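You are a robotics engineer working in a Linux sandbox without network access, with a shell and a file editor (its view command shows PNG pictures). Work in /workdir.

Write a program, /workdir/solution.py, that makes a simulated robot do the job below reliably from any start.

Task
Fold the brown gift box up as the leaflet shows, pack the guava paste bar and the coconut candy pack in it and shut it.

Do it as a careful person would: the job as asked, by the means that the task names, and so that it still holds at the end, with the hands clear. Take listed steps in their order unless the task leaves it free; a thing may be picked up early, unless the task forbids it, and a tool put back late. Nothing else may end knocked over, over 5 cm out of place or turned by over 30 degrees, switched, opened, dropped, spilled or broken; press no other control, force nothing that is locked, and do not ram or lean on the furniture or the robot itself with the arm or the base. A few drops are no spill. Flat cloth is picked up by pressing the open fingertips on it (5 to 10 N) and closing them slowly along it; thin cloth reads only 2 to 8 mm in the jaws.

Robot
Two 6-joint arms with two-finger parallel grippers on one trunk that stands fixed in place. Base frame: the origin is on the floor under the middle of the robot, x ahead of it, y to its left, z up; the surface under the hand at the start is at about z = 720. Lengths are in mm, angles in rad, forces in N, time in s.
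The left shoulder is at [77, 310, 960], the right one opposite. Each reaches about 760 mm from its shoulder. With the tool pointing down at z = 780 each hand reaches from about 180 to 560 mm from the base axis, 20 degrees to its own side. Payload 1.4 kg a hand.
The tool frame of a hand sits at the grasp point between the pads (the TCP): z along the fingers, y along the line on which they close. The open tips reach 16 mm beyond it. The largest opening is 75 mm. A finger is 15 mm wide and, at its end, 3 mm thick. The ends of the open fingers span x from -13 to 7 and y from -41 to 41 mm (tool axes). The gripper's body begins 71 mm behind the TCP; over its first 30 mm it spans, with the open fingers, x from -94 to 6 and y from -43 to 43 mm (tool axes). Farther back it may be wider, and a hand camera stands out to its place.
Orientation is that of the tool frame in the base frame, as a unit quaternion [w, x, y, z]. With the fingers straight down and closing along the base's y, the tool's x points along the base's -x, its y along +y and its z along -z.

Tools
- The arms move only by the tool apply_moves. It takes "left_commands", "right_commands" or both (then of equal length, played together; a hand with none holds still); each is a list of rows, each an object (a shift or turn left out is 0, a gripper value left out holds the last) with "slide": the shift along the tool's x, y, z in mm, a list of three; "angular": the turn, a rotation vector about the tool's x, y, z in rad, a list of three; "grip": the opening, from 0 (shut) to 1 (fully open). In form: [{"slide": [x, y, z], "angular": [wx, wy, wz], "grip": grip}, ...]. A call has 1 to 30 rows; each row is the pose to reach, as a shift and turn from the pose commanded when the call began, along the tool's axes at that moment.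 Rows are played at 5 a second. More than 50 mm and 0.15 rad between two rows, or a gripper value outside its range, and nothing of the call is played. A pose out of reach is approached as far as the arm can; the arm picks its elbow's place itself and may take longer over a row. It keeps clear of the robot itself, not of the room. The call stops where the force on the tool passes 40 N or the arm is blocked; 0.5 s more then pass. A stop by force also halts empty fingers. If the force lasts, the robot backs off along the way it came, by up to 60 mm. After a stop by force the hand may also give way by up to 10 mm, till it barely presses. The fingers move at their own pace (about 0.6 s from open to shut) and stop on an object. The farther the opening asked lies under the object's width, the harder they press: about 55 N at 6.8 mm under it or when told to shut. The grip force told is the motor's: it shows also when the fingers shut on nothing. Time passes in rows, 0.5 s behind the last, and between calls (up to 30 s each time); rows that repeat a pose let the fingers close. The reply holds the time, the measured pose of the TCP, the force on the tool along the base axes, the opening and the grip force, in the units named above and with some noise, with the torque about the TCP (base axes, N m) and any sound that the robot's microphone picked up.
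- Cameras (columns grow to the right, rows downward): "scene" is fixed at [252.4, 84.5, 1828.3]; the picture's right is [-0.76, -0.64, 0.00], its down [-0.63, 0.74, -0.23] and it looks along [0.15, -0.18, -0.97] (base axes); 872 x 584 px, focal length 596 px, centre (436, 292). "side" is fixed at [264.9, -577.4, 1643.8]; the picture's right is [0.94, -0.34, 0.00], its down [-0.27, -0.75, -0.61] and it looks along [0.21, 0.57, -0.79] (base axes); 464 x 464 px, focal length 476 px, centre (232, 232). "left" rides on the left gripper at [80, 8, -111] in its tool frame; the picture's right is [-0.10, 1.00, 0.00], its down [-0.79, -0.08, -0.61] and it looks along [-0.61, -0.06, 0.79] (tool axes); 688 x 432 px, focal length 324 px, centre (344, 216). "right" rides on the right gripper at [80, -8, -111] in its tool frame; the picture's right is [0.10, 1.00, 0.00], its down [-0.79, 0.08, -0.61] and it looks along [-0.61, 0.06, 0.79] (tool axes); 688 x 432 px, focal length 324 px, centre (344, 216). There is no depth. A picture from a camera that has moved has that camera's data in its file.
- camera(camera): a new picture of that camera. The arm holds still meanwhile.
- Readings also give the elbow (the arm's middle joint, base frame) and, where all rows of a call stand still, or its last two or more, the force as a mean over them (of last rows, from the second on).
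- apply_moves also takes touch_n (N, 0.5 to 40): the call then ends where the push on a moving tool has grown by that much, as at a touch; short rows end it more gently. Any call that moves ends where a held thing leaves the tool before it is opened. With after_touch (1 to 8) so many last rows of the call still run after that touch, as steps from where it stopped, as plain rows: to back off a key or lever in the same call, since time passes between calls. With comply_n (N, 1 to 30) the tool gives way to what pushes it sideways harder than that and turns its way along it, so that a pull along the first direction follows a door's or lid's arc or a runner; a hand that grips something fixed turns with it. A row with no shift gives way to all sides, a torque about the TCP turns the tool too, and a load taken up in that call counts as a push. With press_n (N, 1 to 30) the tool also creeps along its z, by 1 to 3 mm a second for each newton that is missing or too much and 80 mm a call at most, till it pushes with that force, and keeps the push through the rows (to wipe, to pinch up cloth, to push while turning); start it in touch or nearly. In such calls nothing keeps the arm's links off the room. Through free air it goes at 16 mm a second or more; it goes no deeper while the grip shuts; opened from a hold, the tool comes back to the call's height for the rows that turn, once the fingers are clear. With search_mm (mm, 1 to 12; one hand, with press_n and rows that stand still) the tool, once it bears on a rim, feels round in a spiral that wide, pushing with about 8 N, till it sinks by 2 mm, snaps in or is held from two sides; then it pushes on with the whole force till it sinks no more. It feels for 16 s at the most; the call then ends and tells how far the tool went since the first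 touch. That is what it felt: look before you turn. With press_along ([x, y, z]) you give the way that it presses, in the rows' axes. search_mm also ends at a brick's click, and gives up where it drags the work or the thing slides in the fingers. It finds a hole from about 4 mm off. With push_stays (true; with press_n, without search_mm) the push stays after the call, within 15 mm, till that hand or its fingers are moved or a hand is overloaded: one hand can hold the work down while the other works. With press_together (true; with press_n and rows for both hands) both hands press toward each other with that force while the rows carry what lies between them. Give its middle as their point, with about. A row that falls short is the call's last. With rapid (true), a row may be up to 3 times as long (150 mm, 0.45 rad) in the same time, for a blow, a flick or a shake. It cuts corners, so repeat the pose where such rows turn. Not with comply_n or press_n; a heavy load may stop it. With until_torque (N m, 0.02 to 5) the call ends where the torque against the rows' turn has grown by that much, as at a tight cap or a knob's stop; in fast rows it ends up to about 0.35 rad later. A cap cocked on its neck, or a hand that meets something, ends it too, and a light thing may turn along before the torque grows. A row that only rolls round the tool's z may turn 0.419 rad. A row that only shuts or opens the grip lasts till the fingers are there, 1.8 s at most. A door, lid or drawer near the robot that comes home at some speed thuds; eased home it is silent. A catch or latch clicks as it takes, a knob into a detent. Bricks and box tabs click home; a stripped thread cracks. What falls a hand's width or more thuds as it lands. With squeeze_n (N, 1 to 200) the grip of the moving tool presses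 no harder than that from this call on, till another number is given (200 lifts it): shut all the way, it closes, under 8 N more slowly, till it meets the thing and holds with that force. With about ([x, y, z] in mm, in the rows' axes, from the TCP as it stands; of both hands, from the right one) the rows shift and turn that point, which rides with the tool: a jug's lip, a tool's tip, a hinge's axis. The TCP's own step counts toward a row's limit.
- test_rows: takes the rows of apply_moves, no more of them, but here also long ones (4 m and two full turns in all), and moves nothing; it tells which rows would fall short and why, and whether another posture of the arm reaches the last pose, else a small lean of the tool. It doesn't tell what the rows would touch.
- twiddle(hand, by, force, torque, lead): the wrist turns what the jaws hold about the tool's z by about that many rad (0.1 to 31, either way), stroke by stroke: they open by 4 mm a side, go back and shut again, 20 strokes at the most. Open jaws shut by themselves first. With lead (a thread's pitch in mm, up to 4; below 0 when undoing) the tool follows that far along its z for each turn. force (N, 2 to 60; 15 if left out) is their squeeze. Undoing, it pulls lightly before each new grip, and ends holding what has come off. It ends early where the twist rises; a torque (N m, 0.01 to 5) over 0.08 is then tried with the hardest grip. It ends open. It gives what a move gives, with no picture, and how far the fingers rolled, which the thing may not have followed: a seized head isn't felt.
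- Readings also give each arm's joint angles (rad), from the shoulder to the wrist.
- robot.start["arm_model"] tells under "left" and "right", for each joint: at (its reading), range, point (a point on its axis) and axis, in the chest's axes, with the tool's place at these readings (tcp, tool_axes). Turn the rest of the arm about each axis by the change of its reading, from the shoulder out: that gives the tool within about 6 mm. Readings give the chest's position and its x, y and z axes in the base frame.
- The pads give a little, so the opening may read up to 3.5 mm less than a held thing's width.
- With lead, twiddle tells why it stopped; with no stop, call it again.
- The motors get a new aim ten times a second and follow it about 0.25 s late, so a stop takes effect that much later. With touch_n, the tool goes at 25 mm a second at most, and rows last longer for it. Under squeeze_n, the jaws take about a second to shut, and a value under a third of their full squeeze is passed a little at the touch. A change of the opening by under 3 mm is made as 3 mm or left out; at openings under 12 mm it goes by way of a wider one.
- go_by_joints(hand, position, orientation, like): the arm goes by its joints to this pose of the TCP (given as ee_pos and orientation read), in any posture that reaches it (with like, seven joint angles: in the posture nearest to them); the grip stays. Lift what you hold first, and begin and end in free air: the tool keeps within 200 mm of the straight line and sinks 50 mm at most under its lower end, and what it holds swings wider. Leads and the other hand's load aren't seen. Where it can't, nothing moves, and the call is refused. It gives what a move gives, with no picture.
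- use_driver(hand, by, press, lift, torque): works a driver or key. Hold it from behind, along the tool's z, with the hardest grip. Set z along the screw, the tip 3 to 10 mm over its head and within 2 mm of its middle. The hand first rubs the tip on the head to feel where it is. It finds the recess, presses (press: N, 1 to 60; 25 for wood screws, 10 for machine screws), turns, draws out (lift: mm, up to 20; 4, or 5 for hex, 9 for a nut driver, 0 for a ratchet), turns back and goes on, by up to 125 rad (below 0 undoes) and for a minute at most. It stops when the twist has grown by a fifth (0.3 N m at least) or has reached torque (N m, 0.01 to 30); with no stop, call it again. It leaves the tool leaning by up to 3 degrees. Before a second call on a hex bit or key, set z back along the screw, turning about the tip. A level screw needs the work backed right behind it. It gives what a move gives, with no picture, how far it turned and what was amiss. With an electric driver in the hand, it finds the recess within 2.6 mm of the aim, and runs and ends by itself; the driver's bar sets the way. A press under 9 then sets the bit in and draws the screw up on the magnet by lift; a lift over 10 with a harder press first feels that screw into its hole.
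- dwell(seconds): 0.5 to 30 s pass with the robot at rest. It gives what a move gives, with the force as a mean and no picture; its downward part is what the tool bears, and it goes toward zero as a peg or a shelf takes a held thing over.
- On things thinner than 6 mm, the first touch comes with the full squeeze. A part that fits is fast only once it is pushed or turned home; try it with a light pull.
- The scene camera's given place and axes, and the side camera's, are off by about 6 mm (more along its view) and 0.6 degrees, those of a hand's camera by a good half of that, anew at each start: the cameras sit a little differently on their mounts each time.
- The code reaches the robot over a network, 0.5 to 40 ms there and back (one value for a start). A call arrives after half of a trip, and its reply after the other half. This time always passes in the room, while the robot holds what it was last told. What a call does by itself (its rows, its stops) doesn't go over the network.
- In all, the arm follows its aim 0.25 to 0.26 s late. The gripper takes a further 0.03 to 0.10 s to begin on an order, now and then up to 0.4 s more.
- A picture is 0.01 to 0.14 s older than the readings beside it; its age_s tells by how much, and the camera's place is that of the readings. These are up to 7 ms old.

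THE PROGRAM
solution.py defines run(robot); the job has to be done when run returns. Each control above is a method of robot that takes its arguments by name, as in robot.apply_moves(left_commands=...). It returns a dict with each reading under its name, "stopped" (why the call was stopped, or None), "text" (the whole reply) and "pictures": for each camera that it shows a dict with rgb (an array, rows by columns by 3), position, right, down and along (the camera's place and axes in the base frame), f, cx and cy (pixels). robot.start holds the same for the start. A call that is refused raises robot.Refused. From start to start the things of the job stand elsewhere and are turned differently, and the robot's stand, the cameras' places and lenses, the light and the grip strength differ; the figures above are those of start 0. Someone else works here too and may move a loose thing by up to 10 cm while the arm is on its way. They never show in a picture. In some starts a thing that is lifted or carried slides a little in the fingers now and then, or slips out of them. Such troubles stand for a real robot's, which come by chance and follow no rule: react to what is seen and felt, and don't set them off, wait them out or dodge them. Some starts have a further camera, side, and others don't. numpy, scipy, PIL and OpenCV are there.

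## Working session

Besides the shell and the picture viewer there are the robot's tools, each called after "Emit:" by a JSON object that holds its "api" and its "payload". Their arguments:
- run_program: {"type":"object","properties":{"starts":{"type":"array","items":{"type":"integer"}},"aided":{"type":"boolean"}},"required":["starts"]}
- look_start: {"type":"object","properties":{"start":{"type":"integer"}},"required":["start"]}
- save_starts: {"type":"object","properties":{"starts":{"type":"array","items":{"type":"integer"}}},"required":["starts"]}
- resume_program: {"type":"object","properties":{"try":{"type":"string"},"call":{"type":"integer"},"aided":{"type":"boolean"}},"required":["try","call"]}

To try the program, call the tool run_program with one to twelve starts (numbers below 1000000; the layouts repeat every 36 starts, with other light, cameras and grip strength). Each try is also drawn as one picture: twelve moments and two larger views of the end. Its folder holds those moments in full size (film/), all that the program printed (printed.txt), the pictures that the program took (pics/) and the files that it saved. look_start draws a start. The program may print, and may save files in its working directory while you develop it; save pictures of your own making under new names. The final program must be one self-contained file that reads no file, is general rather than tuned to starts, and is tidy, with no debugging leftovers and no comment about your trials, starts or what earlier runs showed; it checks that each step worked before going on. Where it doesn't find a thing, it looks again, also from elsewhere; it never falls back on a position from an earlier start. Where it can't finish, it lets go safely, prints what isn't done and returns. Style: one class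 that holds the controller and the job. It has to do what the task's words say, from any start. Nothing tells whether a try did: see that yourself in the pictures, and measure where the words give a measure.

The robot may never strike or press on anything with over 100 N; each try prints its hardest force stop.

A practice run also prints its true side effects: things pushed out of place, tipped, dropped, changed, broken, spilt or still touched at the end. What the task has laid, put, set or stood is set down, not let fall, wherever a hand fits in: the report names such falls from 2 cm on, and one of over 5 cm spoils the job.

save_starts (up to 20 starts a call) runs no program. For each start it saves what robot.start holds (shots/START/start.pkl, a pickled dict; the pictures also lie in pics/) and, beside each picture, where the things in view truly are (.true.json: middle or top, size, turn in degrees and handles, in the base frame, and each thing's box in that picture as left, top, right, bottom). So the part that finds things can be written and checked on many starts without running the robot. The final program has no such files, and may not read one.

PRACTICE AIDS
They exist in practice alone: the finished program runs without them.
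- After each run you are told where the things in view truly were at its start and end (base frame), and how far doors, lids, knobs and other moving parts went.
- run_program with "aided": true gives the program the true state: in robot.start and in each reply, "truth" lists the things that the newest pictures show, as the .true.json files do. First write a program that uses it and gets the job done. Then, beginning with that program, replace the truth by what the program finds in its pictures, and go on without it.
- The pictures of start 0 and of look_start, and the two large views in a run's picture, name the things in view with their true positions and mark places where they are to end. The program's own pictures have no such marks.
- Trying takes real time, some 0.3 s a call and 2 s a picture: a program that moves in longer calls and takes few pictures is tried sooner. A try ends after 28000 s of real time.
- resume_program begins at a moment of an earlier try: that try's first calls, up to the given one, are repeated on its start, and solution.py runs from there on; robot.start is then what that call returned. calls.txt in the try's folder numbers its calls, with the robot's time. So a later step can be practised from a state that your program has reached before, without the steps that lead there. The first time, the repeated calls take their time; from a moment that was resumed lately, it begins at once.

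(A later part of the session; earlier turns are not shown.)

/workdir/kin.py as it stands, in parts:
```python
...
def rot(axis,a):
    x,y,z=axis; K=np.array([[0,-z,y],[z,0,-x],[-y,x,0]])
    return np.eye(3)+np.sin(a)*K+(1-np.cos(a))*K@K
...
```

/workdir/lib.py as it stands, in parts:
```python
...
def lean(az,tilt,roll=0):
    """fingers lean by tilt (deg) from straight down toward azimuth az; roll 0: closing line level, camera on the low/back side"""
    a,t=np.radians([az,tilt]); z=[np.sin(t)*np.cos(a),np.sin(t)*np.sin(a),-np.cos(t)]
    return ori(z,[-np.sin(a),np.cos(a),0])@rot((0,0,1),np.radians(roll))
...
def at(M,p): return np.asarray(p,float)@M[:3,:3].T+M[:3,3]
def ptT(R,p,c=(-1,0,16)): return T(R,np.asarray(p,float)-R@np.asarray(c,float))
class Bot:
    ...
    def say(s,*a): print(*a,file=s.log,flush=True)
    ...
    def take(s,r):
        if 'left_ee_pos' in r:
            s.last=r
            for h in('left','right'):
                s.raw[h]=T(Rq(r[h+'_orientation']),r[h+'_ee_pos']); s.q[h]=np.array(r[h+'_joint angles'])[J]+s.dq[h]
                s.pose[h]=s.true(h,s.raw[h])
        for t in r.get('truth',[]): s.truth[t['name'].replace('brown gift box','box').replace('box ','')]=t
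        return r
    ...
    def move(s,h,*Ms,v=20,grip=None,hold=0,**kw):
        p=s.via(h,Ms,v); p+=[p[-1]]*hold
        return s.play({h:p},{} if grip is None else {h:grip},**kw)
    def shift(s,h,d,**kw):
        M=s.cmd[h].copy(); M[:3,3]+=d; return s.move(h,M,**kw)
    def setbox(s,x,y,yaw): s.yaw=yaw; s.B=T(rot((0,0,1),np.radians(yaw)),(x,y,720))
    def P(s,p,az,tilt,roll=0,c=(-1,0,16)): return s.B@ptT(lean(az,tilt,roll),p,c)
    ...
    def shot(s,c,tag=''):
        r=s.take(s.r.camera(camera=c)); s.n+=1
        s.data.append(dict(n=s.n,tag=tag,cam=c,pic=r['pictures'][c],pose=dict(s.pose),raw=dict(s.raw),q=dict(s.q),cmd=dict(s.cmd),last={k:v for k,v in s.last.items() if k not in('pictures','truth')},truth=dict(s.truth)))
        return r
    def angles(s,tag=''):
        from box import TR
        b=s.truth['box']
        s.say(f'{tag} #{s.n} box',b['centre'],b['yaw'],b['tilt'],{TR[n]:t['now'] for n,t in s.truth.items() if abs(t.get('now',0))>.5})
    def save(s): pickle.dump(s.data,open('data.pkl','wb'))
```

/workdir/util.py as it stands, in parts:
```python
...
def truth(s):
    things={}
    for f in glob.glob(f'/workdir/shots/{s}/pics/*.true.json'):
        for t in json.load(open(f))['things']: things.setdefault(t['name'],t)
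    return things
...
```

View /workdir/v/a.png

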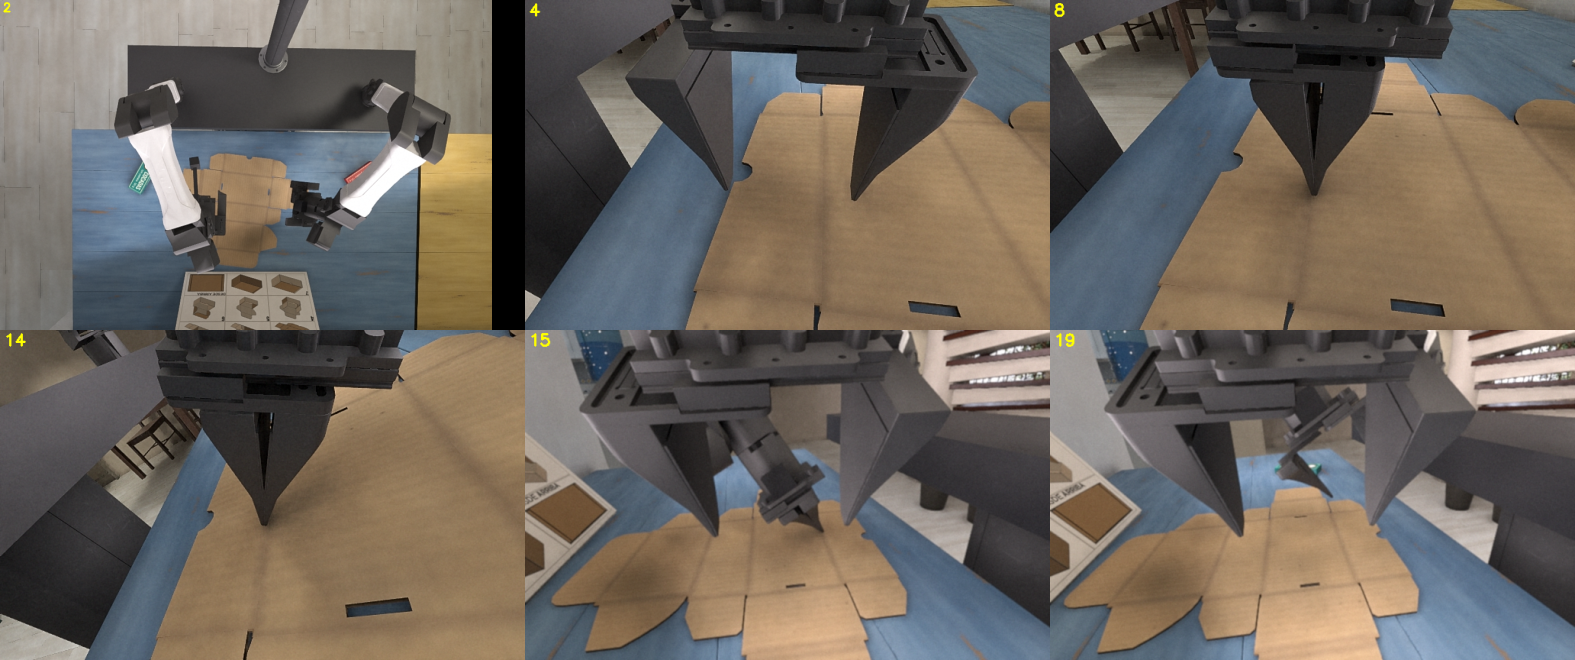

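```bash
cd /workdir; ls; cat lib.py; cat kin.py; cat util.py; cat show.py
```

```text
__pycache__
box.py
cal.py
cal2.py
geo.py
kin.py
lib.py
pics
reach.py
runs
shots
show.py
solution.py
start0
summ.py
t.py
util.py
v
import numpy as np, pickle, time
from scipy.spatial.transform import Rotation as Rot
from kin import *
np.set_printoptions(precision=1,suppress=True,linewidth=170)
def unit(v): v=np.asarray(v,float); return v/np.linalg.norm(v)
def T(R,p):
    M=np.eye(4); M[:3,:3]=R; M[:3,3]=p; return M
def rv(R): return Rot.from_matrix(R).as_rotvec()
def ex(w): return Rot.from_rotvec(w).as_matrix()
def ori(z,y):
    z=unit(z); y=np.asarray(y,float); y=unit(y-z*(y@z)); return np.c_[np.cross(y,z),y,z]
def lean(az,tilt,roll=0):
    """fingers lean by tilt (deg) from straight down toward azimuth az; roll 0: closing line level, camera on the low/back side"""
    a,t=np.radians([az,tilt]); z=[np.sin(t)*np.cos(a),np.sin(t)*np.sin(a),-np.cos(t)]
    return ori(z,[-np.sin(a),np.cos(a),0])@rot((0,0,1),np.radians(roll))
def tipT(R,p): return T(R,np.asarray(p,float)-R@[0,0,16])
def tip(M): return M[:3,3]+16*M[:3,2]
def lerp(A,B,t): return T(ex(t*rv(B[:3,:3]@A[:3,:3].T))@A[:3,:3],A[:3,3]+t*(B[:3,3]-A[:3,3]))
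LIM=np.array([[-2.5,-1.45,.42,-1.5,.1,-2.0],[2.9,2.0,2.95,1.5,3.04,2.0]])

CAL={15:{'left':[-1.74,0.51,0.56,0.9,-1.76,3.97],'right':[-1.47,-0.34,0.38,2.42,-0.08,0.47]}}
def at(M,p): return np.asarray(p,float)@M[:3,:3].T+M[:3,3]
def ptT(R,p,c=(-1,0,16)): return T(R,np.asarray(p,float)-R@np.asarray(c,float))
class Bot:
    def __init__(s,robot,start=15):
        import util
        S=util.start(start)
        s.r=robot; s.kin={h:Kin(S['arm_model'][h]) for h in('left','right')}
        s.dq={h:np.radians(CAL[start][h]) for h in s.kin}
        s.pose={}; s.q={}; s.raw={}; s.log=open('log.txt','w'); s.truth={}; s.data=[]; s.n=0
        s.take(robot.start if 'left_ee_pos' in robot.start else robot.dwell(seconds=.5)); s.cmd={h:s.pose[h].copy() for h in s.pose}; s.rcmd={h:s.raw[h].copy() for h in s.pose}
    def say(s,*a): print(*a,file=s.log,flush=True)
    def fk(s,h,q): return T(*s.kin[h].chain(q)[:2])
    def true(s,h,M):
        q=s.kin[h].ik(M[:3,:3],M[:3,3],s.q[h]-s.dq[h])[0]+s.dq[h]; return s.fk(h,q)
    def take(s,r):
        if 'left_ee_pos' in r:
            s.last=r
            for h in('left','right'):
                s.raw[h]=T(Rq(r[h+'_orientation']),r[h+'_ee_pos']); s.q[h]=np.array(r[h+'_joint angles'])[J]+s.dq[h]
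                s.pose[h]=s.true(h,s.raw[h])
        for t in r.get('truth',[]): s.truth[t['name'].replace('brown gift box','box').replace('box ','')]=t
        return r
    def ik(s,h,M,q=None):
        q,ok=s.kin[h].ik(M[:3,:3],M[:3,3],s.q[h] if q is None else q)
        return q,ok and (q-s.dq[h]>LIM[0]).all() and (q-s.dq[h]<LIM[1]).all()
    def play(s,paths,grip={},**kw):
        n=max(len(p) for p in paths.values())
        for i in range(0,n,30):
            a={}; raws={}
            for h,p in paths.items():
                p=(list(p)+[p[-1]]*(n-len(p)))[i:i+30]; C=s.rcmd[h]; rows=[]; q=s.q[h]; raws[h]=[C]
                for M in p:
                    q=s.ik(h,M,q)[0]; N=s.fk(h,q-s.dq[h]); raws[h].append(N)
                    D=np.linalg.inv(C)@N; row={'slide':D[:3,3].tolist(),'angular':rv(D[:3,:3]).tolist()}
                    if h in grip: row['grip']=grip[h]
                    rows.append(row)
                a[h+'_commands']=rows; s.cmd[h]=p[-1]; s.rcmd[h]=N
            r=s.take(s.r.apply_moves(**a,**kw)); s.n+=1
            extra=[l for l in r['text'].split('\n') if not l.startswith(('left_','right_','time','chest','left joints','right joints','stops so'))]
            if extra: s.say('   !!',extra)
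            if r['stopped']:
                for h in paths: s.cmd[h]=s.pose[h].copy(); s.rcmd[h]=s.raw[h].copy()
                break
        return r
    def line(s,A,B,v=20,w=.1):
        n=int(np.ceil(max(np.linalg.norm(B[:3,3]-A[:3,3])/v,np.linalg.norm(rv(B[:3,:3]@A[:3,:3].T))/w,1e-6)))
        return [lerp(A,B,(i+1)/n) for i in range(n)]
    def via(s,h,Ms,v=20):
        A=s.cmd[h]; out=[]; q=s.q[h]
        for B in Ms:
            out+=s.line(A,B,v); A=B
        for M in out:
            q,ok=s.ik(h,M,q)
            if not ok: s.say('   IK?',h,M[:3,3],q.round(2).tolist()); break
        return out
    def move(s,h,*Ms,v=20,grip=None,hold=0,**kw):
        p=s.via(h,Ms,v); p+=[p[-1]]*hold
        return s.play({h:p},{} if grip is None else {h:grip},**kw)
    def shift(s,h,d,**kw):
        M=s.cmd[h].copy(); M[:3,3]+=d; return s.move(h,M,**kw)
    def setbox(s,x,y,yaw): s.yaw=yaw; s.B=T(rot((0,0,1),np.radians(yaw)),(x,y,720))
    def P(s,p,az,tilt,roll=0,c=(-1,0,16)): return s.B@ptT(lean(az,tilt,roll),p,c)
    def state(s,h,tag='',c=(-1,0,16)):
        Bi=np.linalg.inv(s.B); C,M=Bi@s.cmd[h],Bi@s.pose[h]
        s.say(f'{tag} #{s.n} {h} pt',at(M,c),'err',at(M,c)-at(C,c),'rot',np.degrees(rv(M[:3,:3]@C[:3,:3].T)),'F',Bi[:3,:3]@s.last[h+'_ft_force'],'w',s.last[h+'_width'])
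    def shot(s,c,tag=''):
        r=s.take(s.r.camera(camera=c)); s.n+=1
        s.data.append(dict(n=s.n,tag=tag,cam=c,pic=r['pictures'][c],pose=dict(s.pose),raw=dict(s.raw),q=dict(s.q),cmd=dict(s.cmd),last={k:v for k,v in s.last.items() if k not in('pictures','truth')},truth=dict(s.truth)))
        return r
    def angles(s,tag=''):
        from box import TR
        b=s.truth['box']
        s.say(f'{tag} #{s.n} box',b['centre'],b['yaw'],b['tilt'],{TR[n]:t['now'] for n,t in s.truth.items() if abs(t.get('now',0))>.5})
    def save(s): pickle.dump(s.data,open('data.pkl','wb'))
import numpy as np
from scipy.spatial.transform import Rotation as Rot
def rot(axis,a):
    x,y,z=axis; K=np.array([[0,-z,y],[z,0,-x],[-y,x,0]])
    return np.eye(3)+np.sin(a)*K+(1-np.cos(a))*K@K
def Rq(q): return Rot.from_quat([q[1],q[2],q[3],q[0]]).as_matrix()
J=[0,1,3,4,5,6]
class Kin:
    def __init__(s,m,chest=(0,0,960)):
        s.at=np.array(m['at'])[J]; s.pt=np.array(m['point'])[J]+chest
        s.ax=np.array(m['axis'])[J]; s.ax/=np.linalg.norm(s.ax,axis=1)[:,None]
        s.rng=np.array(m['range'])[J]; s.tcp=np.array(m['tcp'])+chest
        s.R=Rot.from_matrix(np.array(m['tool_axes']).T).as_matrix()
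    def chain(s,q):
        R=np.eye(3); t=np.zeros(3); P=[];A=[]
        for i in range(6):
            P.append(R@s.pt[i]+t); A.append(R@s.ax[i])
            r=rot(s.ax[i],q[i]-s.at[i]); t=t+R@(s.pt[i]-r@s.pt[i]); R=R@r
        return R@s.R,R@s.tcp+t,np.array(P),np.array(A)
    def ik(s,R,p,q):
        q=np.array(q,float)
        for it in range(40):
            Rc,pc,P,A=s.chain(q)
            e=np.r_[p-pc,200*Rot.from_matrix(R@Rc.T).as_rotvec()]
            if np.abs(e).max()<.05: return q,True
            Jm=np.vstack([np.cross(A,pc-P).T,200*A.T])
            d=np.linalg.solve(Jm.T@Jm+25*np.eye(6),Jm.T@e)
            q+=d*min(1,.4/np.abs(d).max())
        return q,False
import json,glob,pickle,numpy as np,cv2
from PIL import Image
def start(s): return pickle.load(open(f'/workdir/shots/{s}/start.pkl','rb'))
def truth(s):
    things={}
    for f in glob.glob(f'/workdir/shots/{s}/pics/*.true.json'):
        for t in json.load(open(f))['things']: things.setdefault(t['name'],t)
    return things
def proj(p,P):
    d=np.asarray(P,float)-p['position']
    z=d@p['along']
    return np.stack([p['cx']+p['f']*(d@p['right'])/z,p['cy']+p['f']*(d@p['down'])/z],-1)
def rect(p,c,yaw,z,xr,yr,k):
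    xs=np.arange(xr[0],xr[1],1/k); ys=np.arange(yr[1],yr[0],-1/k)
    X,Y=np.meshgrid(xs,ys); a=np.radians(yaw)
    P=np.stack([c[0]+X*np.cos(a)-Y*np.sin(a),c[1]+X*np.sin(a)+Y*np.cos(a),0*X+z],-1)
    uv=proj(p,P).astype(np.float32)
    return cv2.remap(p['rgb'],uv[...,0]-.5,uv[...,1]-.5,cv2.INTER_CUBIC)
def sheet(ims,cols,name,w=None):
    ims=[Image.fromarray(np.ascontiguousarray(i)) for i in ims]
    if w: ims=[i.resize((w,int(i.height*w/i.width)),Image.LANCZOS) for i in ims]
    W=max(i.width for i in ims);H=max(i.height for i in ims)
    S=Image.new('RGB',(cols*W,-(-len(ims)//cols)*H))
    for k,i in enumerate(ims): S.paste(i,(k%cols*W,k//cols*H))
    S.save('/workdir/v/'+name+'.png')
def data(n): return pickle.load(open(glob.glob(f'/workdir/runs/{n:03d}_*/data.pkl')[0],'rb'))
import sys; from util import *
d=sorted(glob.glob('/workdir/runs/*'))[-1]
print(d); print(open(d+'/log.txt').read())
try:
    D=pickle.load(open(d+'/data.pkl','rb')); ims=[]
    for x in D:
        im=x['pic']['rgb'].copy()
        if x['cam'] in('left','right'): im=np.ascontiguousarray(im[::-1,::-1])
        cv2.putText(im,f"{x['n']} {x['tag']}",(5,20),0,.7,(255,255,0),2); ims.append(cv2.resize(im,(int(im.shape[1]*330/im.shape[0]),330),interpolation=cv2.INTER_AREA))
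    sheet(ims,3,'a')
except Exception as e: print(e)
```

```bash
cd /workdir; cat box.py; cat reach.py; cat geo.py; cat solution.py
```

```text
import numpy as np, cv2
from lib import T, rot, ex, rv
def _panels():
    P={'floor':(None,None,None,[(-88,-51.5),(88,-51.5),(88,51.5),(-88,51.5)]),
       'front':('floor',(0,-51.5),(0,-1),[(-85,-51.5),(-85,-114),(85,-114),(85,-51.5)]),
       'back':('floor',(0,51.5),(0,1),[(85,51.5),(85,114.5),(-85,114.5),(-85,51.5)]),
       'lid':('back',(0,114.5),(0,1),[(76.5,114.5),(76.5,213.5),(-76.5,213.5),(-76.5,114.5)]),
       'tuck':('lid',(0,213.5),(0,1),[(72.5,213.5),(72.5,252),(69,263),(62,269.5),(54,271.5),(-54,271.5),(-62,269.5),(-69,263),(-72.5,252),(-72.5,213.5)])}
    side={'outer':('floor',88,[(88,-52.7),(151,-52.7),(151,52.7),(88,52.7)]),
          'top':('outer',151,[(151,-48.5),(158,-48.5),(158,48.5),(151,48.5)]),
          'inner':('top',158,[(158,-48.3),(217.5,-45.3),(217.5,45.3),(158,48.3)]),
          'fear':('front',85,[(85,-111.7),(106,-110.7),(131.5,-96),(131.5,-58),(128,-54.5),(85,-54.5)]),
          'bear':('back',85,[(85,54.5),(128,54.5),(131.5,58),(131.5,96),(106,110.7),(85,111.7)]),
          'wing':('lid',76.5,[(76.5,116.7),(90,120.5),(104,129.7),(117.7,143.3),(130,159.5),(130,188),(76.5,206.7)])}
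    for n,(par,x,poly) in side.items():
        for s,t in((1,'R'),(-1,'L')):
            P[n+t]=(par+t if par in side else par,(s*x,0),(s,0),[(s*a,b) for a,b in poly][::s])
    return {n:(a,b,c,np.array(d,float)) for n,(a,b,c,d) in P.items()}
PAN=_panels(); NAMES=list(PAN)
TR={'front wall':'front','back wall':'back','lid':'lid','tuck flap':'tuck'}
for w,t in(('left','L'),('right','R')):
    TR.update({w+' outer wall':'outer'+t,w+' wall top':'top'+t,w+' inner wall':'inner'+t,w+' front ear':'fear'+t,w+' back ear':'bear'+t,w+' lid wing':'wing'+t})
def boxT(x,y,yaw,z=721.5): return T(rot((0,0,1),np.radians(yaw)),(x,y,z))
def frames(B,ang):
    F={}
    for n,(par,piv,out,_) in PAN.items():
        if par is None: F[n]=B; continue
        R=rot((out[1],-out[0],0),np.radians(ang.get(n,0))); p=np.r_[piv,0.]
        F[n]=F[par]@T(R,p-R@p)
    return F
def at(M,p): return np.asarray(p,float)@M[:3,:3].T+M[:3,3]
def camT(p): return T(np.c_[p['right'],p['down'],p['along']],p['position'])
def project(p,C,P):
    d=(P-C[:3,3])@C[:3,:3]; z=np.maximum(d[...,2],5)
    return np.stack([p['cx']-.5+p['f']*d[...,0]/z,p['cy']-.5+p['f']*d[...,1]/z],-1)
def draw(p,C,B,ang,col=(0,255,0),im=None):
    im=p['rgb'].copy() if im is None else im
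    for n,M in frames(B,ang).items():
        poly=PAN[n][3]; P=at(M,np.c_[poly,np.full(len(poly),1.5)])
        if ((P-C[:3,3])@C[:3,2]).min()>15: cv2.polylines(im,[np.round(project(p,C,P)*8).astype(np.int32)],True,col,1,cv2.LINE_AA,3)
    return im
def outline(step=4):
    P=[];N=[]
    for n,(_,_,_,poly) in PAN.items():
        for a,b in zip(poly,np.roll(poly,-1,0)):
            L=np.linalg.norm(b-a); t=(b-a)/L; nr=np.array([t[1],-t[0]]); k=max(1,int(L/step))
            for i in range(k):
                p=a+(i+.5)/k*(b-a); o=p+5*nr
                if any(cv2.pointPolygonTest(q[3].astype(np.float32),tuple(o),True)>-1 for q in PAN.values()): continue
                if abs(p[0])<12 and p[1]<-100 or abs(p[1])<11 and abs(p[0])>200: continue
                P.append(np.r_[p,1.5]);N.append(np.r_[nr,0])
    return np.array(P),np.array(N)
OP,ON=outline()
def sample(im,uv): return cv2.remap(im,uv[...,0].astype(np.float32),uv[...,1].astype(np.float32),cv2.INTER_LINEAR,borderValue=np.nan)
def fitflat(p,C,B,ranges=(40,30,20,12,8,5,3,3)):
    rgb=cv2.GaussianBlur(p['rgb'].astype(np.float32),(0,0),.8)
    g=(rgb[...,0]-rgb[...,2])/(rgb.sum(-1)+30)*3
    P=at(B,OP); N=ON@B[:3,:3].T; C=C.copy()
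    for r in ranges:
        uv=project(p,C,P); tn=project(p,C,P+np.cross([0,0,1],N))-uv; tn/=np.linalg.norm(tn,axis=1)[:,None]+1e-9
        nr=np.c_[tn[:,1],-tn[:,0]]; nr*=np.sign(((project(p,C,P+N)-uv)*nr).sum(1))[:,None]
        s=np.arange(-r-3,r+3.1,.5); prof=sample(g,uv[:,None]+s[:,None]*nr[:,None])
        ins=prof[:,:-8]; out=prof[:,8:]; resp=np.nan_to_num(np.where((ins>.25)&(out<-.12),prof[:,2:-6]-prof[:,6:-2],0))
        k=resp.argmax(1); i=np.arange(len(k)); ok=(resp[i,k]>.2)&((P-C[:3,3])@C[:3,2]>30)
        w=np.maximum(resp-.6*resp[i,k][:,None],0)*(np.abs(np.arange(resp.shape[1])-k[:,None])<5)
        e=(w*s[4:-4]).sum(1)/(w.sum(1)+1e-9)
        Jm=[]
        for j in range(6):
            d=np.zeros(6); d[j]=1; Jm.append(((project(p,C@T(ex(d[3:]/200),d[:3]),P)-uv)*nr).sum(1))
        Jm=np.array(Jm).T[ok]; e=e[ok]; d=np.zeros(6)
        for it in range(8):
            w=1/(1+((e-Jm@d)/(r/6+.2))**2)
            d=np.linalg.solve(Jm.T@(w[:,None]*Jm)+np.eye(6)*(r/10)**2,Jm.T@(w*e))
        C=C@T(ex(d[3:]/200),d[:3])
    res=e-Jm@d
    return C,ok.sum(),np.median(np.abs(res)),np.sqrt(np.diag(np.linalg.inv(Jm.T@Jm+1e-3*np.eye(6))))
from util import *; from lib import *
S=start(15); K={h:Kin(S['arm_model'][h]) for h in('left','right')}
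def solve(h,M):
    best=None
    for q0 in ([0,.8,1.2,.9,1.57,0],[0,.6,2,-.3,1.57,0],[.5,.8,1.5,0,1.,1],[.5,.8,1.5,0,2.1,-1],[.5,.8,1.5,0,1.,-1],[.5,.8,1.5,0,2.1,1]):
        q,ok=K[h].ik(M[:3,:3],M[:3,3],q0); q=(q+np.pi)%(2*np.pi)-np.pi
        if ok:
            m=min((q-LIM[0]).min(),(LIM[1]-q).min())
            if best is None or m>best[0]: best=(m,q)
            if m>0: break
    return best or (-9,None)
if __name__=='__main__':
  for p in((300,-20),(400,0),(500,0),(400,-200),(560,-110)):
    print('right hand tip at',p,'rows: tilt; cols: az -180..150 step 30; letters: roll 0(o) 90(+) -90(-) 180(x)')
    for tilt in(0,15,30,45,60,70):
        print('%3d'%tilt,' '.join(''.join(ch if solve('right',tipT(lean(az,tilt,r),(*p,730)))[0]>0 else '.' for ch,r in zip('o+-x',(0,90,-90,180))) for az in range(-180,180,30)))
from util import *; from lib import *; from box import *; from reach import solve,K
from scipy.spatial import cKDTree
def seg(a,b,r,n=None):
    a,b=np.array(a,float),np.array(b,float); n=n or int(np.linalg.norm(b-a)/(r*.6))+2
    return np.c_[np.linspace(a,b,n),np.full(n,r)]
def hand_pts(w):
    S=[]
    for s in(1,-1):
        for z in np.arange(16,-57,-4.):
            d=16-z; th=np.interp(d,[0,25,66,72],[3,6,19,19]); x0=np.interp(d,[0,37,50,62,72],[-8,-41,-56,-80,-88])
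            for x in np.linspace(x0,5,int((5-x0)/5)+2):
                for y in(0,th): S.append((x,s*(w/2+y),z,0))
    for x in np.linspace(-86,-2,8):
        for y in np.linspace(-35,35,7):
            for z in(-63,-78): S.append((x,y,z,8))
    return np.vstack([S,seg((-44,0,-100),(-44,0,-170),31),seg((-60,0,-166),(-90,0,-166),31),seg((-15,0,-120),(80,0,-120),12),[(83,0,-119,22)]])
HP={w:hand_pts(w) for w in(0,20,50,75)}
def arm_pts(h,q,w=75):
    R,p,P,A=K[h].chain(q); H=HP[min(HP,key=lambda k:abs(k-w))].copy(); H[:,:3]=H[:,:3]@R.T+p
    j6=p+R@[-84,0,-166]
    return np.vstack([H,seg(P[3],j6,32),seg(P[3]-A[3]*25,P[3]+A[3]*25,33),seg(P[2],P[3],36),seg(P[1],P[2],42)])
def gap(a,b):
    d=np.linalg.norm(a[:,None,:3]-b[None,:,:3],axis=2)-a[:,3,None]-b[None,:,3]; return d.min()
def panel_gap(a,B,ang):
    out={}
    for n,M in frames(B,ang).items():
        p=at(np.linalg.inv(M),a[:,:3]); poly=PAN[n][3]; e=np.roll(poly,-1,0)-poly; nr=np.c_[e[:,1],-e[:,0]]/np.linalg.norm(e,axis=1)[:,None]
        d2=np.maximum((np.einsum('pkj,kj->pk',p[:,None,:2]-poly,nr)).max(1),0)
        out[n]=(np.hypot(d2,p[:,2])-1.5-a[:,3]).min()
    return out
def check(B,ang={},tag='',**hands):
    pts={}; s=tag
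    for h,(M,w) in hands.items():
        m,q=solve(h,M)
        if q is None: print(tag,h,'unreachable'); return
        pts[h]=a=arm_pts(h,q,w); wx=K[h].chain(q)[2][3]
        g=panel_gap(a,B,ang)
        s+=f' | {h} lim {m:.2f} j5 {wx.round(0)} low {(a[a[:,3]>0,2]-a[a[:,3]>0,3]).min()-720:.0f} near '+','.join(f'{n}:{v:.0f}' for n,v in g.items() if v<8 and (n in ang or v<-2))
    if len(pts)==2: s+=f' | gap {gap(*pts.values()):.0f}'
    print(s); return pts
def view(pts,B,ang,eyes=((-500,-300,450),(0,-650,250),(650,0,250))):
    ims=[]
    for e in eyes:
        c=at(B,(0,0,60)); e=at(B,e); z=unit(c-e); x=unit(np.cross(z,[0,0,1])); C=T(np.c_[x,np.cross(z,x),z],e); p=dict(f=700,cx=300,cy=260,rgb=np.full((420,600,3),255,np.uint8))
        items=[]
        for n,M in frames(B,ang).items():
            P=at(M,np.c_[PAN[n][3],np.zeros(len(PAN[n][3]))]); items.append((np.linalg.norm(P.mean(0)-e)+(300 if P[:,2].max()<725 else 0),'p',project(p,C,P),None))
        for h,a in pts.items():
            for s in a:
                d=(s[:3]-e)@z
                if d>100: items.append((d,h,project(p,C,s[:3]),max(1.5,s[3])*700/d))
        im=p['rgb']
        for d,k,uv,r in sorted(items,key=lambda t:-t[0]):
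            if k=='p': cv2.fillPoly(im,[uv.astype(np.int32)],(210,170,120)); cv2.polylines(im,[uv.astype(np.int32)],True,(90,60,20))
            else: g=int(np.clip(200-(d-450)*.5,40,230)); cv2.circle(im,tuple(uv.astype(int)),int(r),(g,g//2,g//2) if k=='left' else (g//2,g//2,g),-1)
        ims.append(im)
    return ims
import sys; sys.path.insert(0,'/workdir')
from lib import *
def run(robot):
    b=Bot(robot); b.setbox(361,-76,-96.3); P=b.P
    b.move('left',P((-160,0,120),0,30),v=40)
    b.shot('scene')
    c=(2,-37.5,16); o=(2,37.5,16)
    def Q(x,y,z,pitch=-2): return b.B@ptT(rot((1,0,0),np.radians(pitch))@lean(180,10),(x,y,z),c)
    X=30; Y=-43
    b.move('right',Q(X,Y,60),Q(X,Y,14),grip=1,v=30,hold=1); b.state('right','in',c); b.shot('right')
    b.move('right',Q(X,Y,0),v=3); b.move('right',Q(X,Y,-16,-4),v=5); b.state('right','in',c); b.state('right','out',o)
    b.move('right',Q(X,Y,-16,-4),grip=0,hold=6,squeeze_n=6); b.state('right','sq',c); b.shot('right'); b.say(b.last['right_grasp_force'])
    for p in(-8,-12,-18,-25,-32):
        b.move('right',Q(X,Y+(75-b.last['right_width'])/2*0,-16,p),v=3,hold=1); b.state('right',f'p{p}',c); b.angles()
    b.shot('right'); b.shot('left')
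    b.move('right',b.cmd['right'],grip=1,hold=3); b.angles('open')
    b.shift('right',b.B[:3,:3]@[0,-6,22],v=5); b.shift('right',[0,0,60]); b.angles('free')
    b.take(robot.dwell(seconds=5)); b.angles('later')
    b.shot('left')
    b.save()
```

View /workdir/start0/pics/000_scene.png

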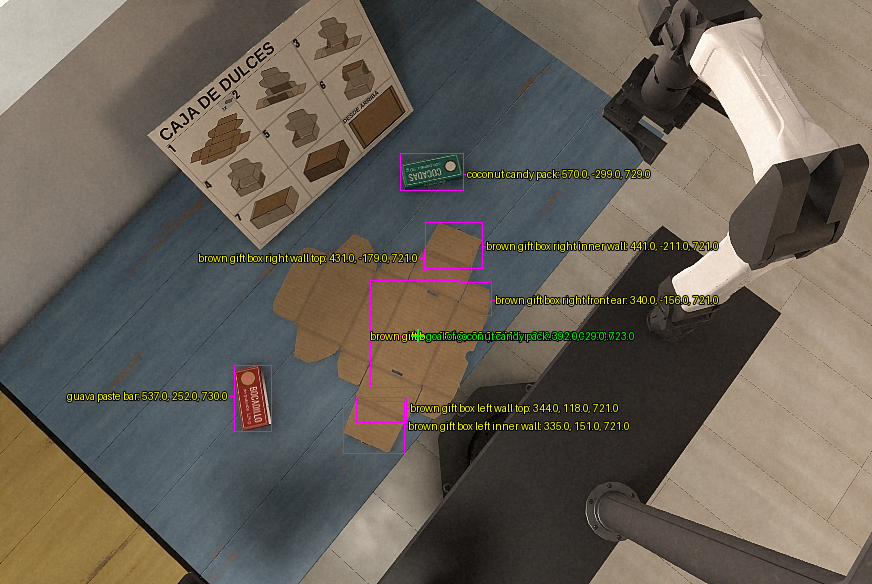

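```bash
cd /workdir; ls runs; ls runs/011*; cat runs/011*/log.txt; cat runs/011*/calls.txt | cut -c1-200; ls v; python3 -c "
from util import *
t=truth(15)
for k,v in t.items(): print(k,v)
"
```

```text
003_start9
004_start15
005_start15
006_start15
007_start15
008_start15
009_start15
010_start15
011_start15
calls.txt
data.pkl
film
film.png
log.txt
pics
printed.txt
solution.py
in #3 right pt [ 29.8 -41.3  16.6] err [-0.2  1.7  2.6] rot [ 0.4  0.3 -0.1] F [ 0.4 -0.5  1.7] w 75.0
in #6 right pt [ 30.6 -40.5   4.7] err [ 0.6  2.5 20.7] rot [ 1.2 -0.8 -0.3] F [ 3.  -5.7 17.4] w 74.5
out #6 right pt [  30.1 -115.4    8.4] err [ 0.1  2.4 19.2] rot [ 1.2 -0.8 -0.3] F [ 3.  -5.7 17.4] w 74.5
sq #7 right pt [ 21.8 -24.4   4.6] err [-8.2 18.6 20.6] rot [ 3.5  1.1 -0.4] F [-0.2 -0.  13.6] w 0.0
31.0
p-8 #9 right pt [ 21.8 -24.5   2.7] err [-8.2 18.5 18.7] rot [ 3.9  1.4 -0.3] F [ 0.7  1.2 10.5] w 0.0
 #9 box [357.0, -74.0, 722.0] -97.0 0 {}
p-12 #10 right pt [ 22.  -24.7   0.4] err [-8.  18.3 16.4] rot [ 3.8  1.4 -0.4] F [0.8 2.2 8.7] w 0.0
 #10 box [357.0, -74.0, 722.0] -97.0 0 {}
p-18 #11 right pt [ 22.4 -26.3  -3.7] err [-7.6 16.7 12.3] rot [ 3.2  1.2 -0.1] F [0.4 0.3 7.4] w 0.0
 #11 box [357.0, -74.0, 722.0] -97.0 0 {}
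p-25 #12 right pt [ 23.2 -30.6  -7.2] err [-6.8 12.4  8.8] rot [ 2.4  1.5 -0.4] F [-0.9  0.5  3.1] w 0.0
 #12 box [355.0, -74.0, 722.0] -97.0 0 {}
p-32 #13 right pt [ 27.2 -40.1 -11.8] err [-2.8  2.9  4.2] rot [ 0.8  0.8 -0.2] F [ 0.7 -2.2  2.5] w 0.0
 #13 box [350.0, -75.0, 722.0] -97.0 0 {}
open #16 box [352.0, -76.0, 722.0] -97.0 0 {}
free #18 box [362.0, -79.0, 722.0] -96.0 0 {}
later #18 box [362.0, -79.0, 722.0] -96.0 0 {}
1 4.4 s apply_moves
2 4.4 s camera
3 8.8 s apply_moves
4 8.8 s camera
5 10.3 s apply_moves
6 11.4 s apply_moves
7 18.0 s apply_moves
8 18.0 s camera
9 18.9 s apply_moves
10 19.9 s apply_moves
11 21.0 s apply_moves
12 22.1 s apply_moves
13 23.2 s apply_moves
14 23.2 s camera
15 23.2 s camera
16 25.0 s apply_moves
17 26.5 s apply_moves
18 27.6 s apply_moves
19 33.1 s dwell
20 33.1 s camera
a.png
b.png
blank.npy
blank.png
cal.pkl
leaf.png
ov0.png
ov1.png
ov2.png
brown gift box {'name': 'brown gift box', 'centre': [361.0, -76.0, 721.0], 'size': [176.0, 103.0, 3.0], 'yaw': -96.0, 'tilt': 0, 'foot_top_z': [720.0, 723.0], 'box': [165, 206, 250, 281]}
guava paste bar {'name': 'guava paste bar', 'centre': [310.0, 324.0, 730.0], 'size': [110.0, 48.0, 20.0], 'yaw': -55.0, 'tilt': 0, 'foot_top_z': [720.0, 740.0], 'box': [88, 123, 140, 152]}
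brown gift box inside {'name': 'brown gift box inside', 'top': [365.0, -77.0, 723.0], 'size': [132.0, 76.0], 'yaw': -96.0}
coconut candy pack {'name': 'coconut candy pack', 'centre': [317.0, -425.0, 729.0], 'size': [118.0, 50.0, 18.0], 'yaw': -29.0, 'tilt': 0, 'foot_top_z': [720.0, 738.0], 'box': [233, 382, 325, 426]}
brown gift box left wall top {'name': 'brown gift box left wall top', 'centre': [378.0, 78.0, 721.0], 'moves': 'turns', 'axis': [0.99, -0.11, 0.0], 'pivot': [378.0, 74.0, 721.0], 'now': -0.0, 'shut_open': [90.0, 0.0], 'box': [159, 186, 207, 197]}
brown gift box left front ear {'name': 'brown gift box left front ear', 'centre': [292.0, 40.0, 721.0], 'handles': [[297.0, 56.0, 721.0]], 'moves': 'turns', 'axis': [0.99, -0.11, 0.0], 'pivot': [287.0, 18.0, 721.0], 'now': -0.0, 'shut_open': [90.0, 0.0], 'box': [132, 204, 165, 225]}
brown gift box left inner wall {'name': 'brown gift box left inner wall', 'centre': [382.0, 111.0, 721.0], 'handles': [[385.0, 135.0, 721.0]], 'moves': 'turns', 'axis': [0.99, -0.11, 0.0], 'pivot': [379.0, 81.0, 721.0], 'now': -0.0, 'shut_open': [90.0, 0.0], 'box': [153, 170, 206, 195]}
brown gift box left outer wall {'name': 'brown gift box left outer wall', 'centre': [374.0, 43.0, 721.0], 'moves': 'turns', 'axis': [0.99, -0.11, 0.0], 'pivot': [371.0, 12.0, 721.0], 'now': -0.0, 'shut_open': [90.0, 0.0], 'box': [157, 188, 218, 217]}
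brown gift box right outer wall {'name': 'brown gift box right outer wall', 'centre': [347.0, -195.0, 721.0], 'moves': 'turns', 'axis': [-0.99, 0.11, 0.0], 'pivot': [351.0, -164.0, 721.0], 'now': -0.0, 'shut_open': [90.0, 0.0], 'box': [191, 267, 264, 310]}
brown gift box right wall top {'name': 'brown gift box right wall top', 'centre': [343.0, -230.0, 721.0], 'moves': 'turns', 'axis': [-0.99, 0.11, 0.0], 'pivot': [344.0, -226.0, 721.0], 'now': -0.0, 'shut_open': [90.0, 0.0], 'box': [204, 293, 263, 311]}
brown gift box right inner wall {'name': 'brown gift box right inner wall', 'centre': [340.0, -264.0, 721.0], 'handles': [[337.0, -287.0, 721.0]], 'moves': 'turns', 'axis': [-0.99, 0.11, 0.0], 'pivot': [343.0, -233.0, 721.0], 'now': -0.0, 'shut_open': [90.0, 0.0], 'box': [205, 296, 276, 341]}
brown gift box left back ear {'name': 'brown gift box left back ear', 'centre': [454.0, 22.0, 721.0], 'handles': [[452.0, 39.0, 721.0]], 'moves': 'turns', 'axis': [0.99, -0.11, 0.0], 'pivot': [454.0, -1.0, 721.0], 'now': 0.0, 'shut_open': [90.0, 0.0], 'box': [214, 189, 248, 207]}
brown gift box right front ear {'name': 'brown gift box right front ear', 'centre': [268.0, -174.0, 721.0], 'handles': [[270.0, -191.0, 721.0]], 'moves': 'turns', 'axis': [-0.99, 0.11, 0.0], 'pivot': [268.0, -151.0, 721.0], 'now': -0.0, 'shut_open': [90.0, 0.0], 'box': [155, 280, 196, 307]}
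brown gift box right back ear {'name': 'brown gift box right back ear', 'centre': [430.0, -192.0, 721.0], 'handles': [[424.0, -208.0, 721.0]], 'moves': 'turns', 'axis': [-0.99, 0.11, 0.0], 'pivot': [435.0, -170.0, 721.0], 'now': 0.0, 'shut_open': [90.0, 0.0], 'box': [251, 258, 287, 285]}
brown gift box front wall {'name': 'brown gift box front wall', 'centre': [279.0, -67.0, 721.0], 'moves': 'turns', 'axis': [0.11, 0.99, 0.0], 'pivot': [310.0, -70.0, 721.0], 'now': 0.0, 'shut_open': [90.0, 0.0], 'box': [133, 218, 191, 289]}
brown gift box back wall {'name': 'brown gift box back wall', 'centre': [443.0, -85.0, 721.0], 'moves': 'turns', 'axis': [-0.11, -0.99, 0.0], 'pivot': [412.0, -82.0, 721.0], 'now': -0.0, 'shut_open': [90.0, 0.0], 'box': [219, 201, 284, 266]}
```

```bash
cd /workdir; cat > solution.py <<'E'
import sys; sys.path.insert(0,'/workdir')
from lib import *
def run(robot):
    b=Bot(robot); b.setbox(361,-76,-96.3); P=b.P
    b.move('left',P((-160,0,120),0,30),v=40)
    b.shot('scene')
    c=(2,-37.5,16); o=(2,37.5,16)
    def Q(x,y,z,pitch=-2): return b.B@ptT(rot((1,0,0),np.radians(pitch))@lean(180,10),(x,y,z),c)
    def st(t):
        w=b.last['right_width']; Bi=np.linalg.inv(b.B); M=Bi@b.pose['right']
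        b.say(t,'in',at(M,(2,-w/2,16)),'out',at(M,(2,w/2,16)),'F',Bi[:3,:3]@b.last['right_ft_force'],'w',w,'g',b.last['right_grasp_force']); b.angles()
    X=30; Y=-46
    b.move('right',Q(X,Y,60,3),Q(X,Y,16,3),grip=1,v=30,hold=1); st('a'); b.shot('right')
    b.move('right',Q(X,Y,0,3),v=3); b.move('right',Q(X,Y,-16,2),v=5); st('b')
    b.move('right',Q(X,Y,-16,2),grip=69/75,hold=3); st('c')
    b.move('right',Q(X,Y,-16,0),grip=66/75,hold=3); st('d'); b.shot('right')
    for p,g in((-3,66),(-6,66),(-10,63),(-15,63),(-22,63),(-30,63),(-40,63),(-50,63)):
        b.move('right',Q(X,Y,-16,p),v=3,hold=1,grip=g/75); st(f'p{p}')
        if p in(-15,-30): b.shot('right')
    b.shot('right'); b.shot('left')
    b.move('right',b.cmd['right'],grip=1,hold=3); b.angles('open')
    b.shift('right',b.B[:3,:3]@[0,-6,22],v=5); b.shift('right',[0,0,60]); b.angles('free')
    b.take(robot.dwell(seconds=5)); b.angles('later')
    b.shot('left')
    b.save()
E
```

```text
(no output)
```

Emit:
{"api": "run_program", "payload": {"starts": [15], "aided": true}}

```text
start 15: the program ran to its end; ended at 33 s after 26 calls; force stops 1, the hardest at 40 N; side effects: none; picture: runs/012_start15/film.png
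truly, at the start (base frame, mm): brown gift box middle [361.0, -76.0, 721.0], turned -96.0 degrees; guava paste bar middle [310.0, 324.0, 730.0], turned -55.0 degrees; brown gift box inside top [365.0, -77.0, 723.0], turned -96.0 degrees; coconut candy pack middle [317.0, -425.0, 729.0], turned -29.0 degrees; brown gift box left wall top middle [378.0, 78.0, 721.0], turned to -0.0 degrees (shut 90.0, open 0.0); brown gift box left front ear middle [292.0, 40.0, 721.0], turned to -0.0 degrees (shut 90.0, open 0.0); brown gift box left inner wall middle [382.0, 111.0, 721.0], turned to -0.0 degrees (shut 90.0, open 0.0); brown gift box left outer wall middle [374.0, 43.0, 721.0], turned to -0.0 degrees (shut 90.0, open 0.0); brown gift box right outer wall middle [347.0, -195.0, 721.0], turned to -0.0 degrees (shut 90.0, open 0.0); brown gift box right wall top middle [343.0, -230.0, 721.0], turned to -0.0 degrees (shut 90.0, open 0.0); brown gift box right inner wall middle [340.0, -264.0, 721.0], turned to -0.0 degrees (shut 90.0, open 0.0); brown gift box left back ear middle [454.0, 22.0, 721.0], turned to 0.0 degrees (shut 90.0, open 0.0); brown gift box right front ear middle [268.0, -174.0, 721.0], turned to -0.0 degrees (shut 90.0, open 0.0); brown gift box right back ear middle [430.0, -192.0, 721.0], turned to 0.0 degrees (shut 90.0, open 0.0); brown gift box front wall middle [279.0, -67.0, 721.0], turned to 0.0 degrees (shut 90.0, open 0.0); brown gift box back wall middle [443.0, -85.0, 721.0], turned to -0.0 degrees (shut 90.0, open 0.0)
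truly, at the end (base frame, mm): brown gift box middle [363.0, -76.0, 722.0], turned -96.0 degrees; guava paste bar middle [310.0, 324.0, 730.0], turned -55.0 degrees; brown gift box inside top [367.0, -77.0, 723.0], turned -96.0 degrees; coconut candy pack middle [317.0, -425.0, 729.0], turned -29.0 degrees; brown gift box front wall middle [281.0, -67.0, 725.0], turned to 5.9 degrees (shut 90.0, open 0.0); brown gift box right front ear middle [270.0, -174.0, 725.0], turned to 0.0 degrees (shut 90.0, open 0.0); brown gift box left wall top middle [380.0, 78.0, 722.0], turned to -0.0 degrees (shut 90.0, open 0.0); brown gift box left inner wall middle [384.0, 112.0, 722.0], turned to -0.0 degrees (shut 90.0, open 0.0); brown gift box left outer wall middle [376.0, 43.0, 722.0], turned to 0.1 degrees (shut 90.0, open 0.0); brown gift box right outer wall middle [349.0, -195.0, 722.0], turned to 0.0 degrees (shut 90.0, open 0.0); brown gift box left front ear middle [294.0, 40.0, 725.0], turned to 0.0 degrees (shut 90.0, open 0.0); brown gift box left back ear middle [456.0, 22.0, 722.0], turned to 0.0 degrees (shut 90.0, open 0.0); brown gift box right wall top middle [345.0, -230.0, 722.0], turned to -0.0 degrees (shut 90.0, open 0.0); brown gift box back wall middle [446.0, -85.0, 722.0], turned to -0.0 degrees (shut 90.0, open 0.0); brown gift box right back ear middle [432.0, -192.0, 722.0], turned to 0.0 degrees (shut 90.0, open 0.0); brown gift box right inner wall middle [342.0, -264.0, 722.0], turned to -0.0 degrees (shut 90.0, open 0.0)
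truly, parts that move: brown gift box left wall top turns from 90 (shut) to 0 (open) degrees: -0 at the start, -0 to -0 on the way, -0 at the end; brown gift box left front ear turns from 90 (shut) to 0 (open) degrees: -0 at the start, -0 to -0 on the way, 0 at the end; brown gift box left inner wall turns from 90 (shut) to 0 (open) degrees: -0 at the start, -0 to -0 on the way, -0 at the end; brown gift box left outer wall turns from 90 (shut) to 0 (open) degrees: -0 at the start, -0 to 0.1 on the way, 0.1 at the end; brown gift box right outer wall turns from 90 (shut) to 0 (open) degrees: -0 at the start, -0 to -0 on the way, 0 at the end; brown gift box right wall top turns from 90 (shut) to 0 (open) degrees: -0 at the start, -0 to -0 on the way, -0 at the end; brown gift box right inner wall turns from 90 (shut) to 0 (open) degrees: -0 at the start, -0 to -0 on the way, -0 at the end; brown gift box left back ear turns from 90 (shut) to 0 (open) degrees: 0 at the start, 0 to 0 on the way, 0 at the end
```

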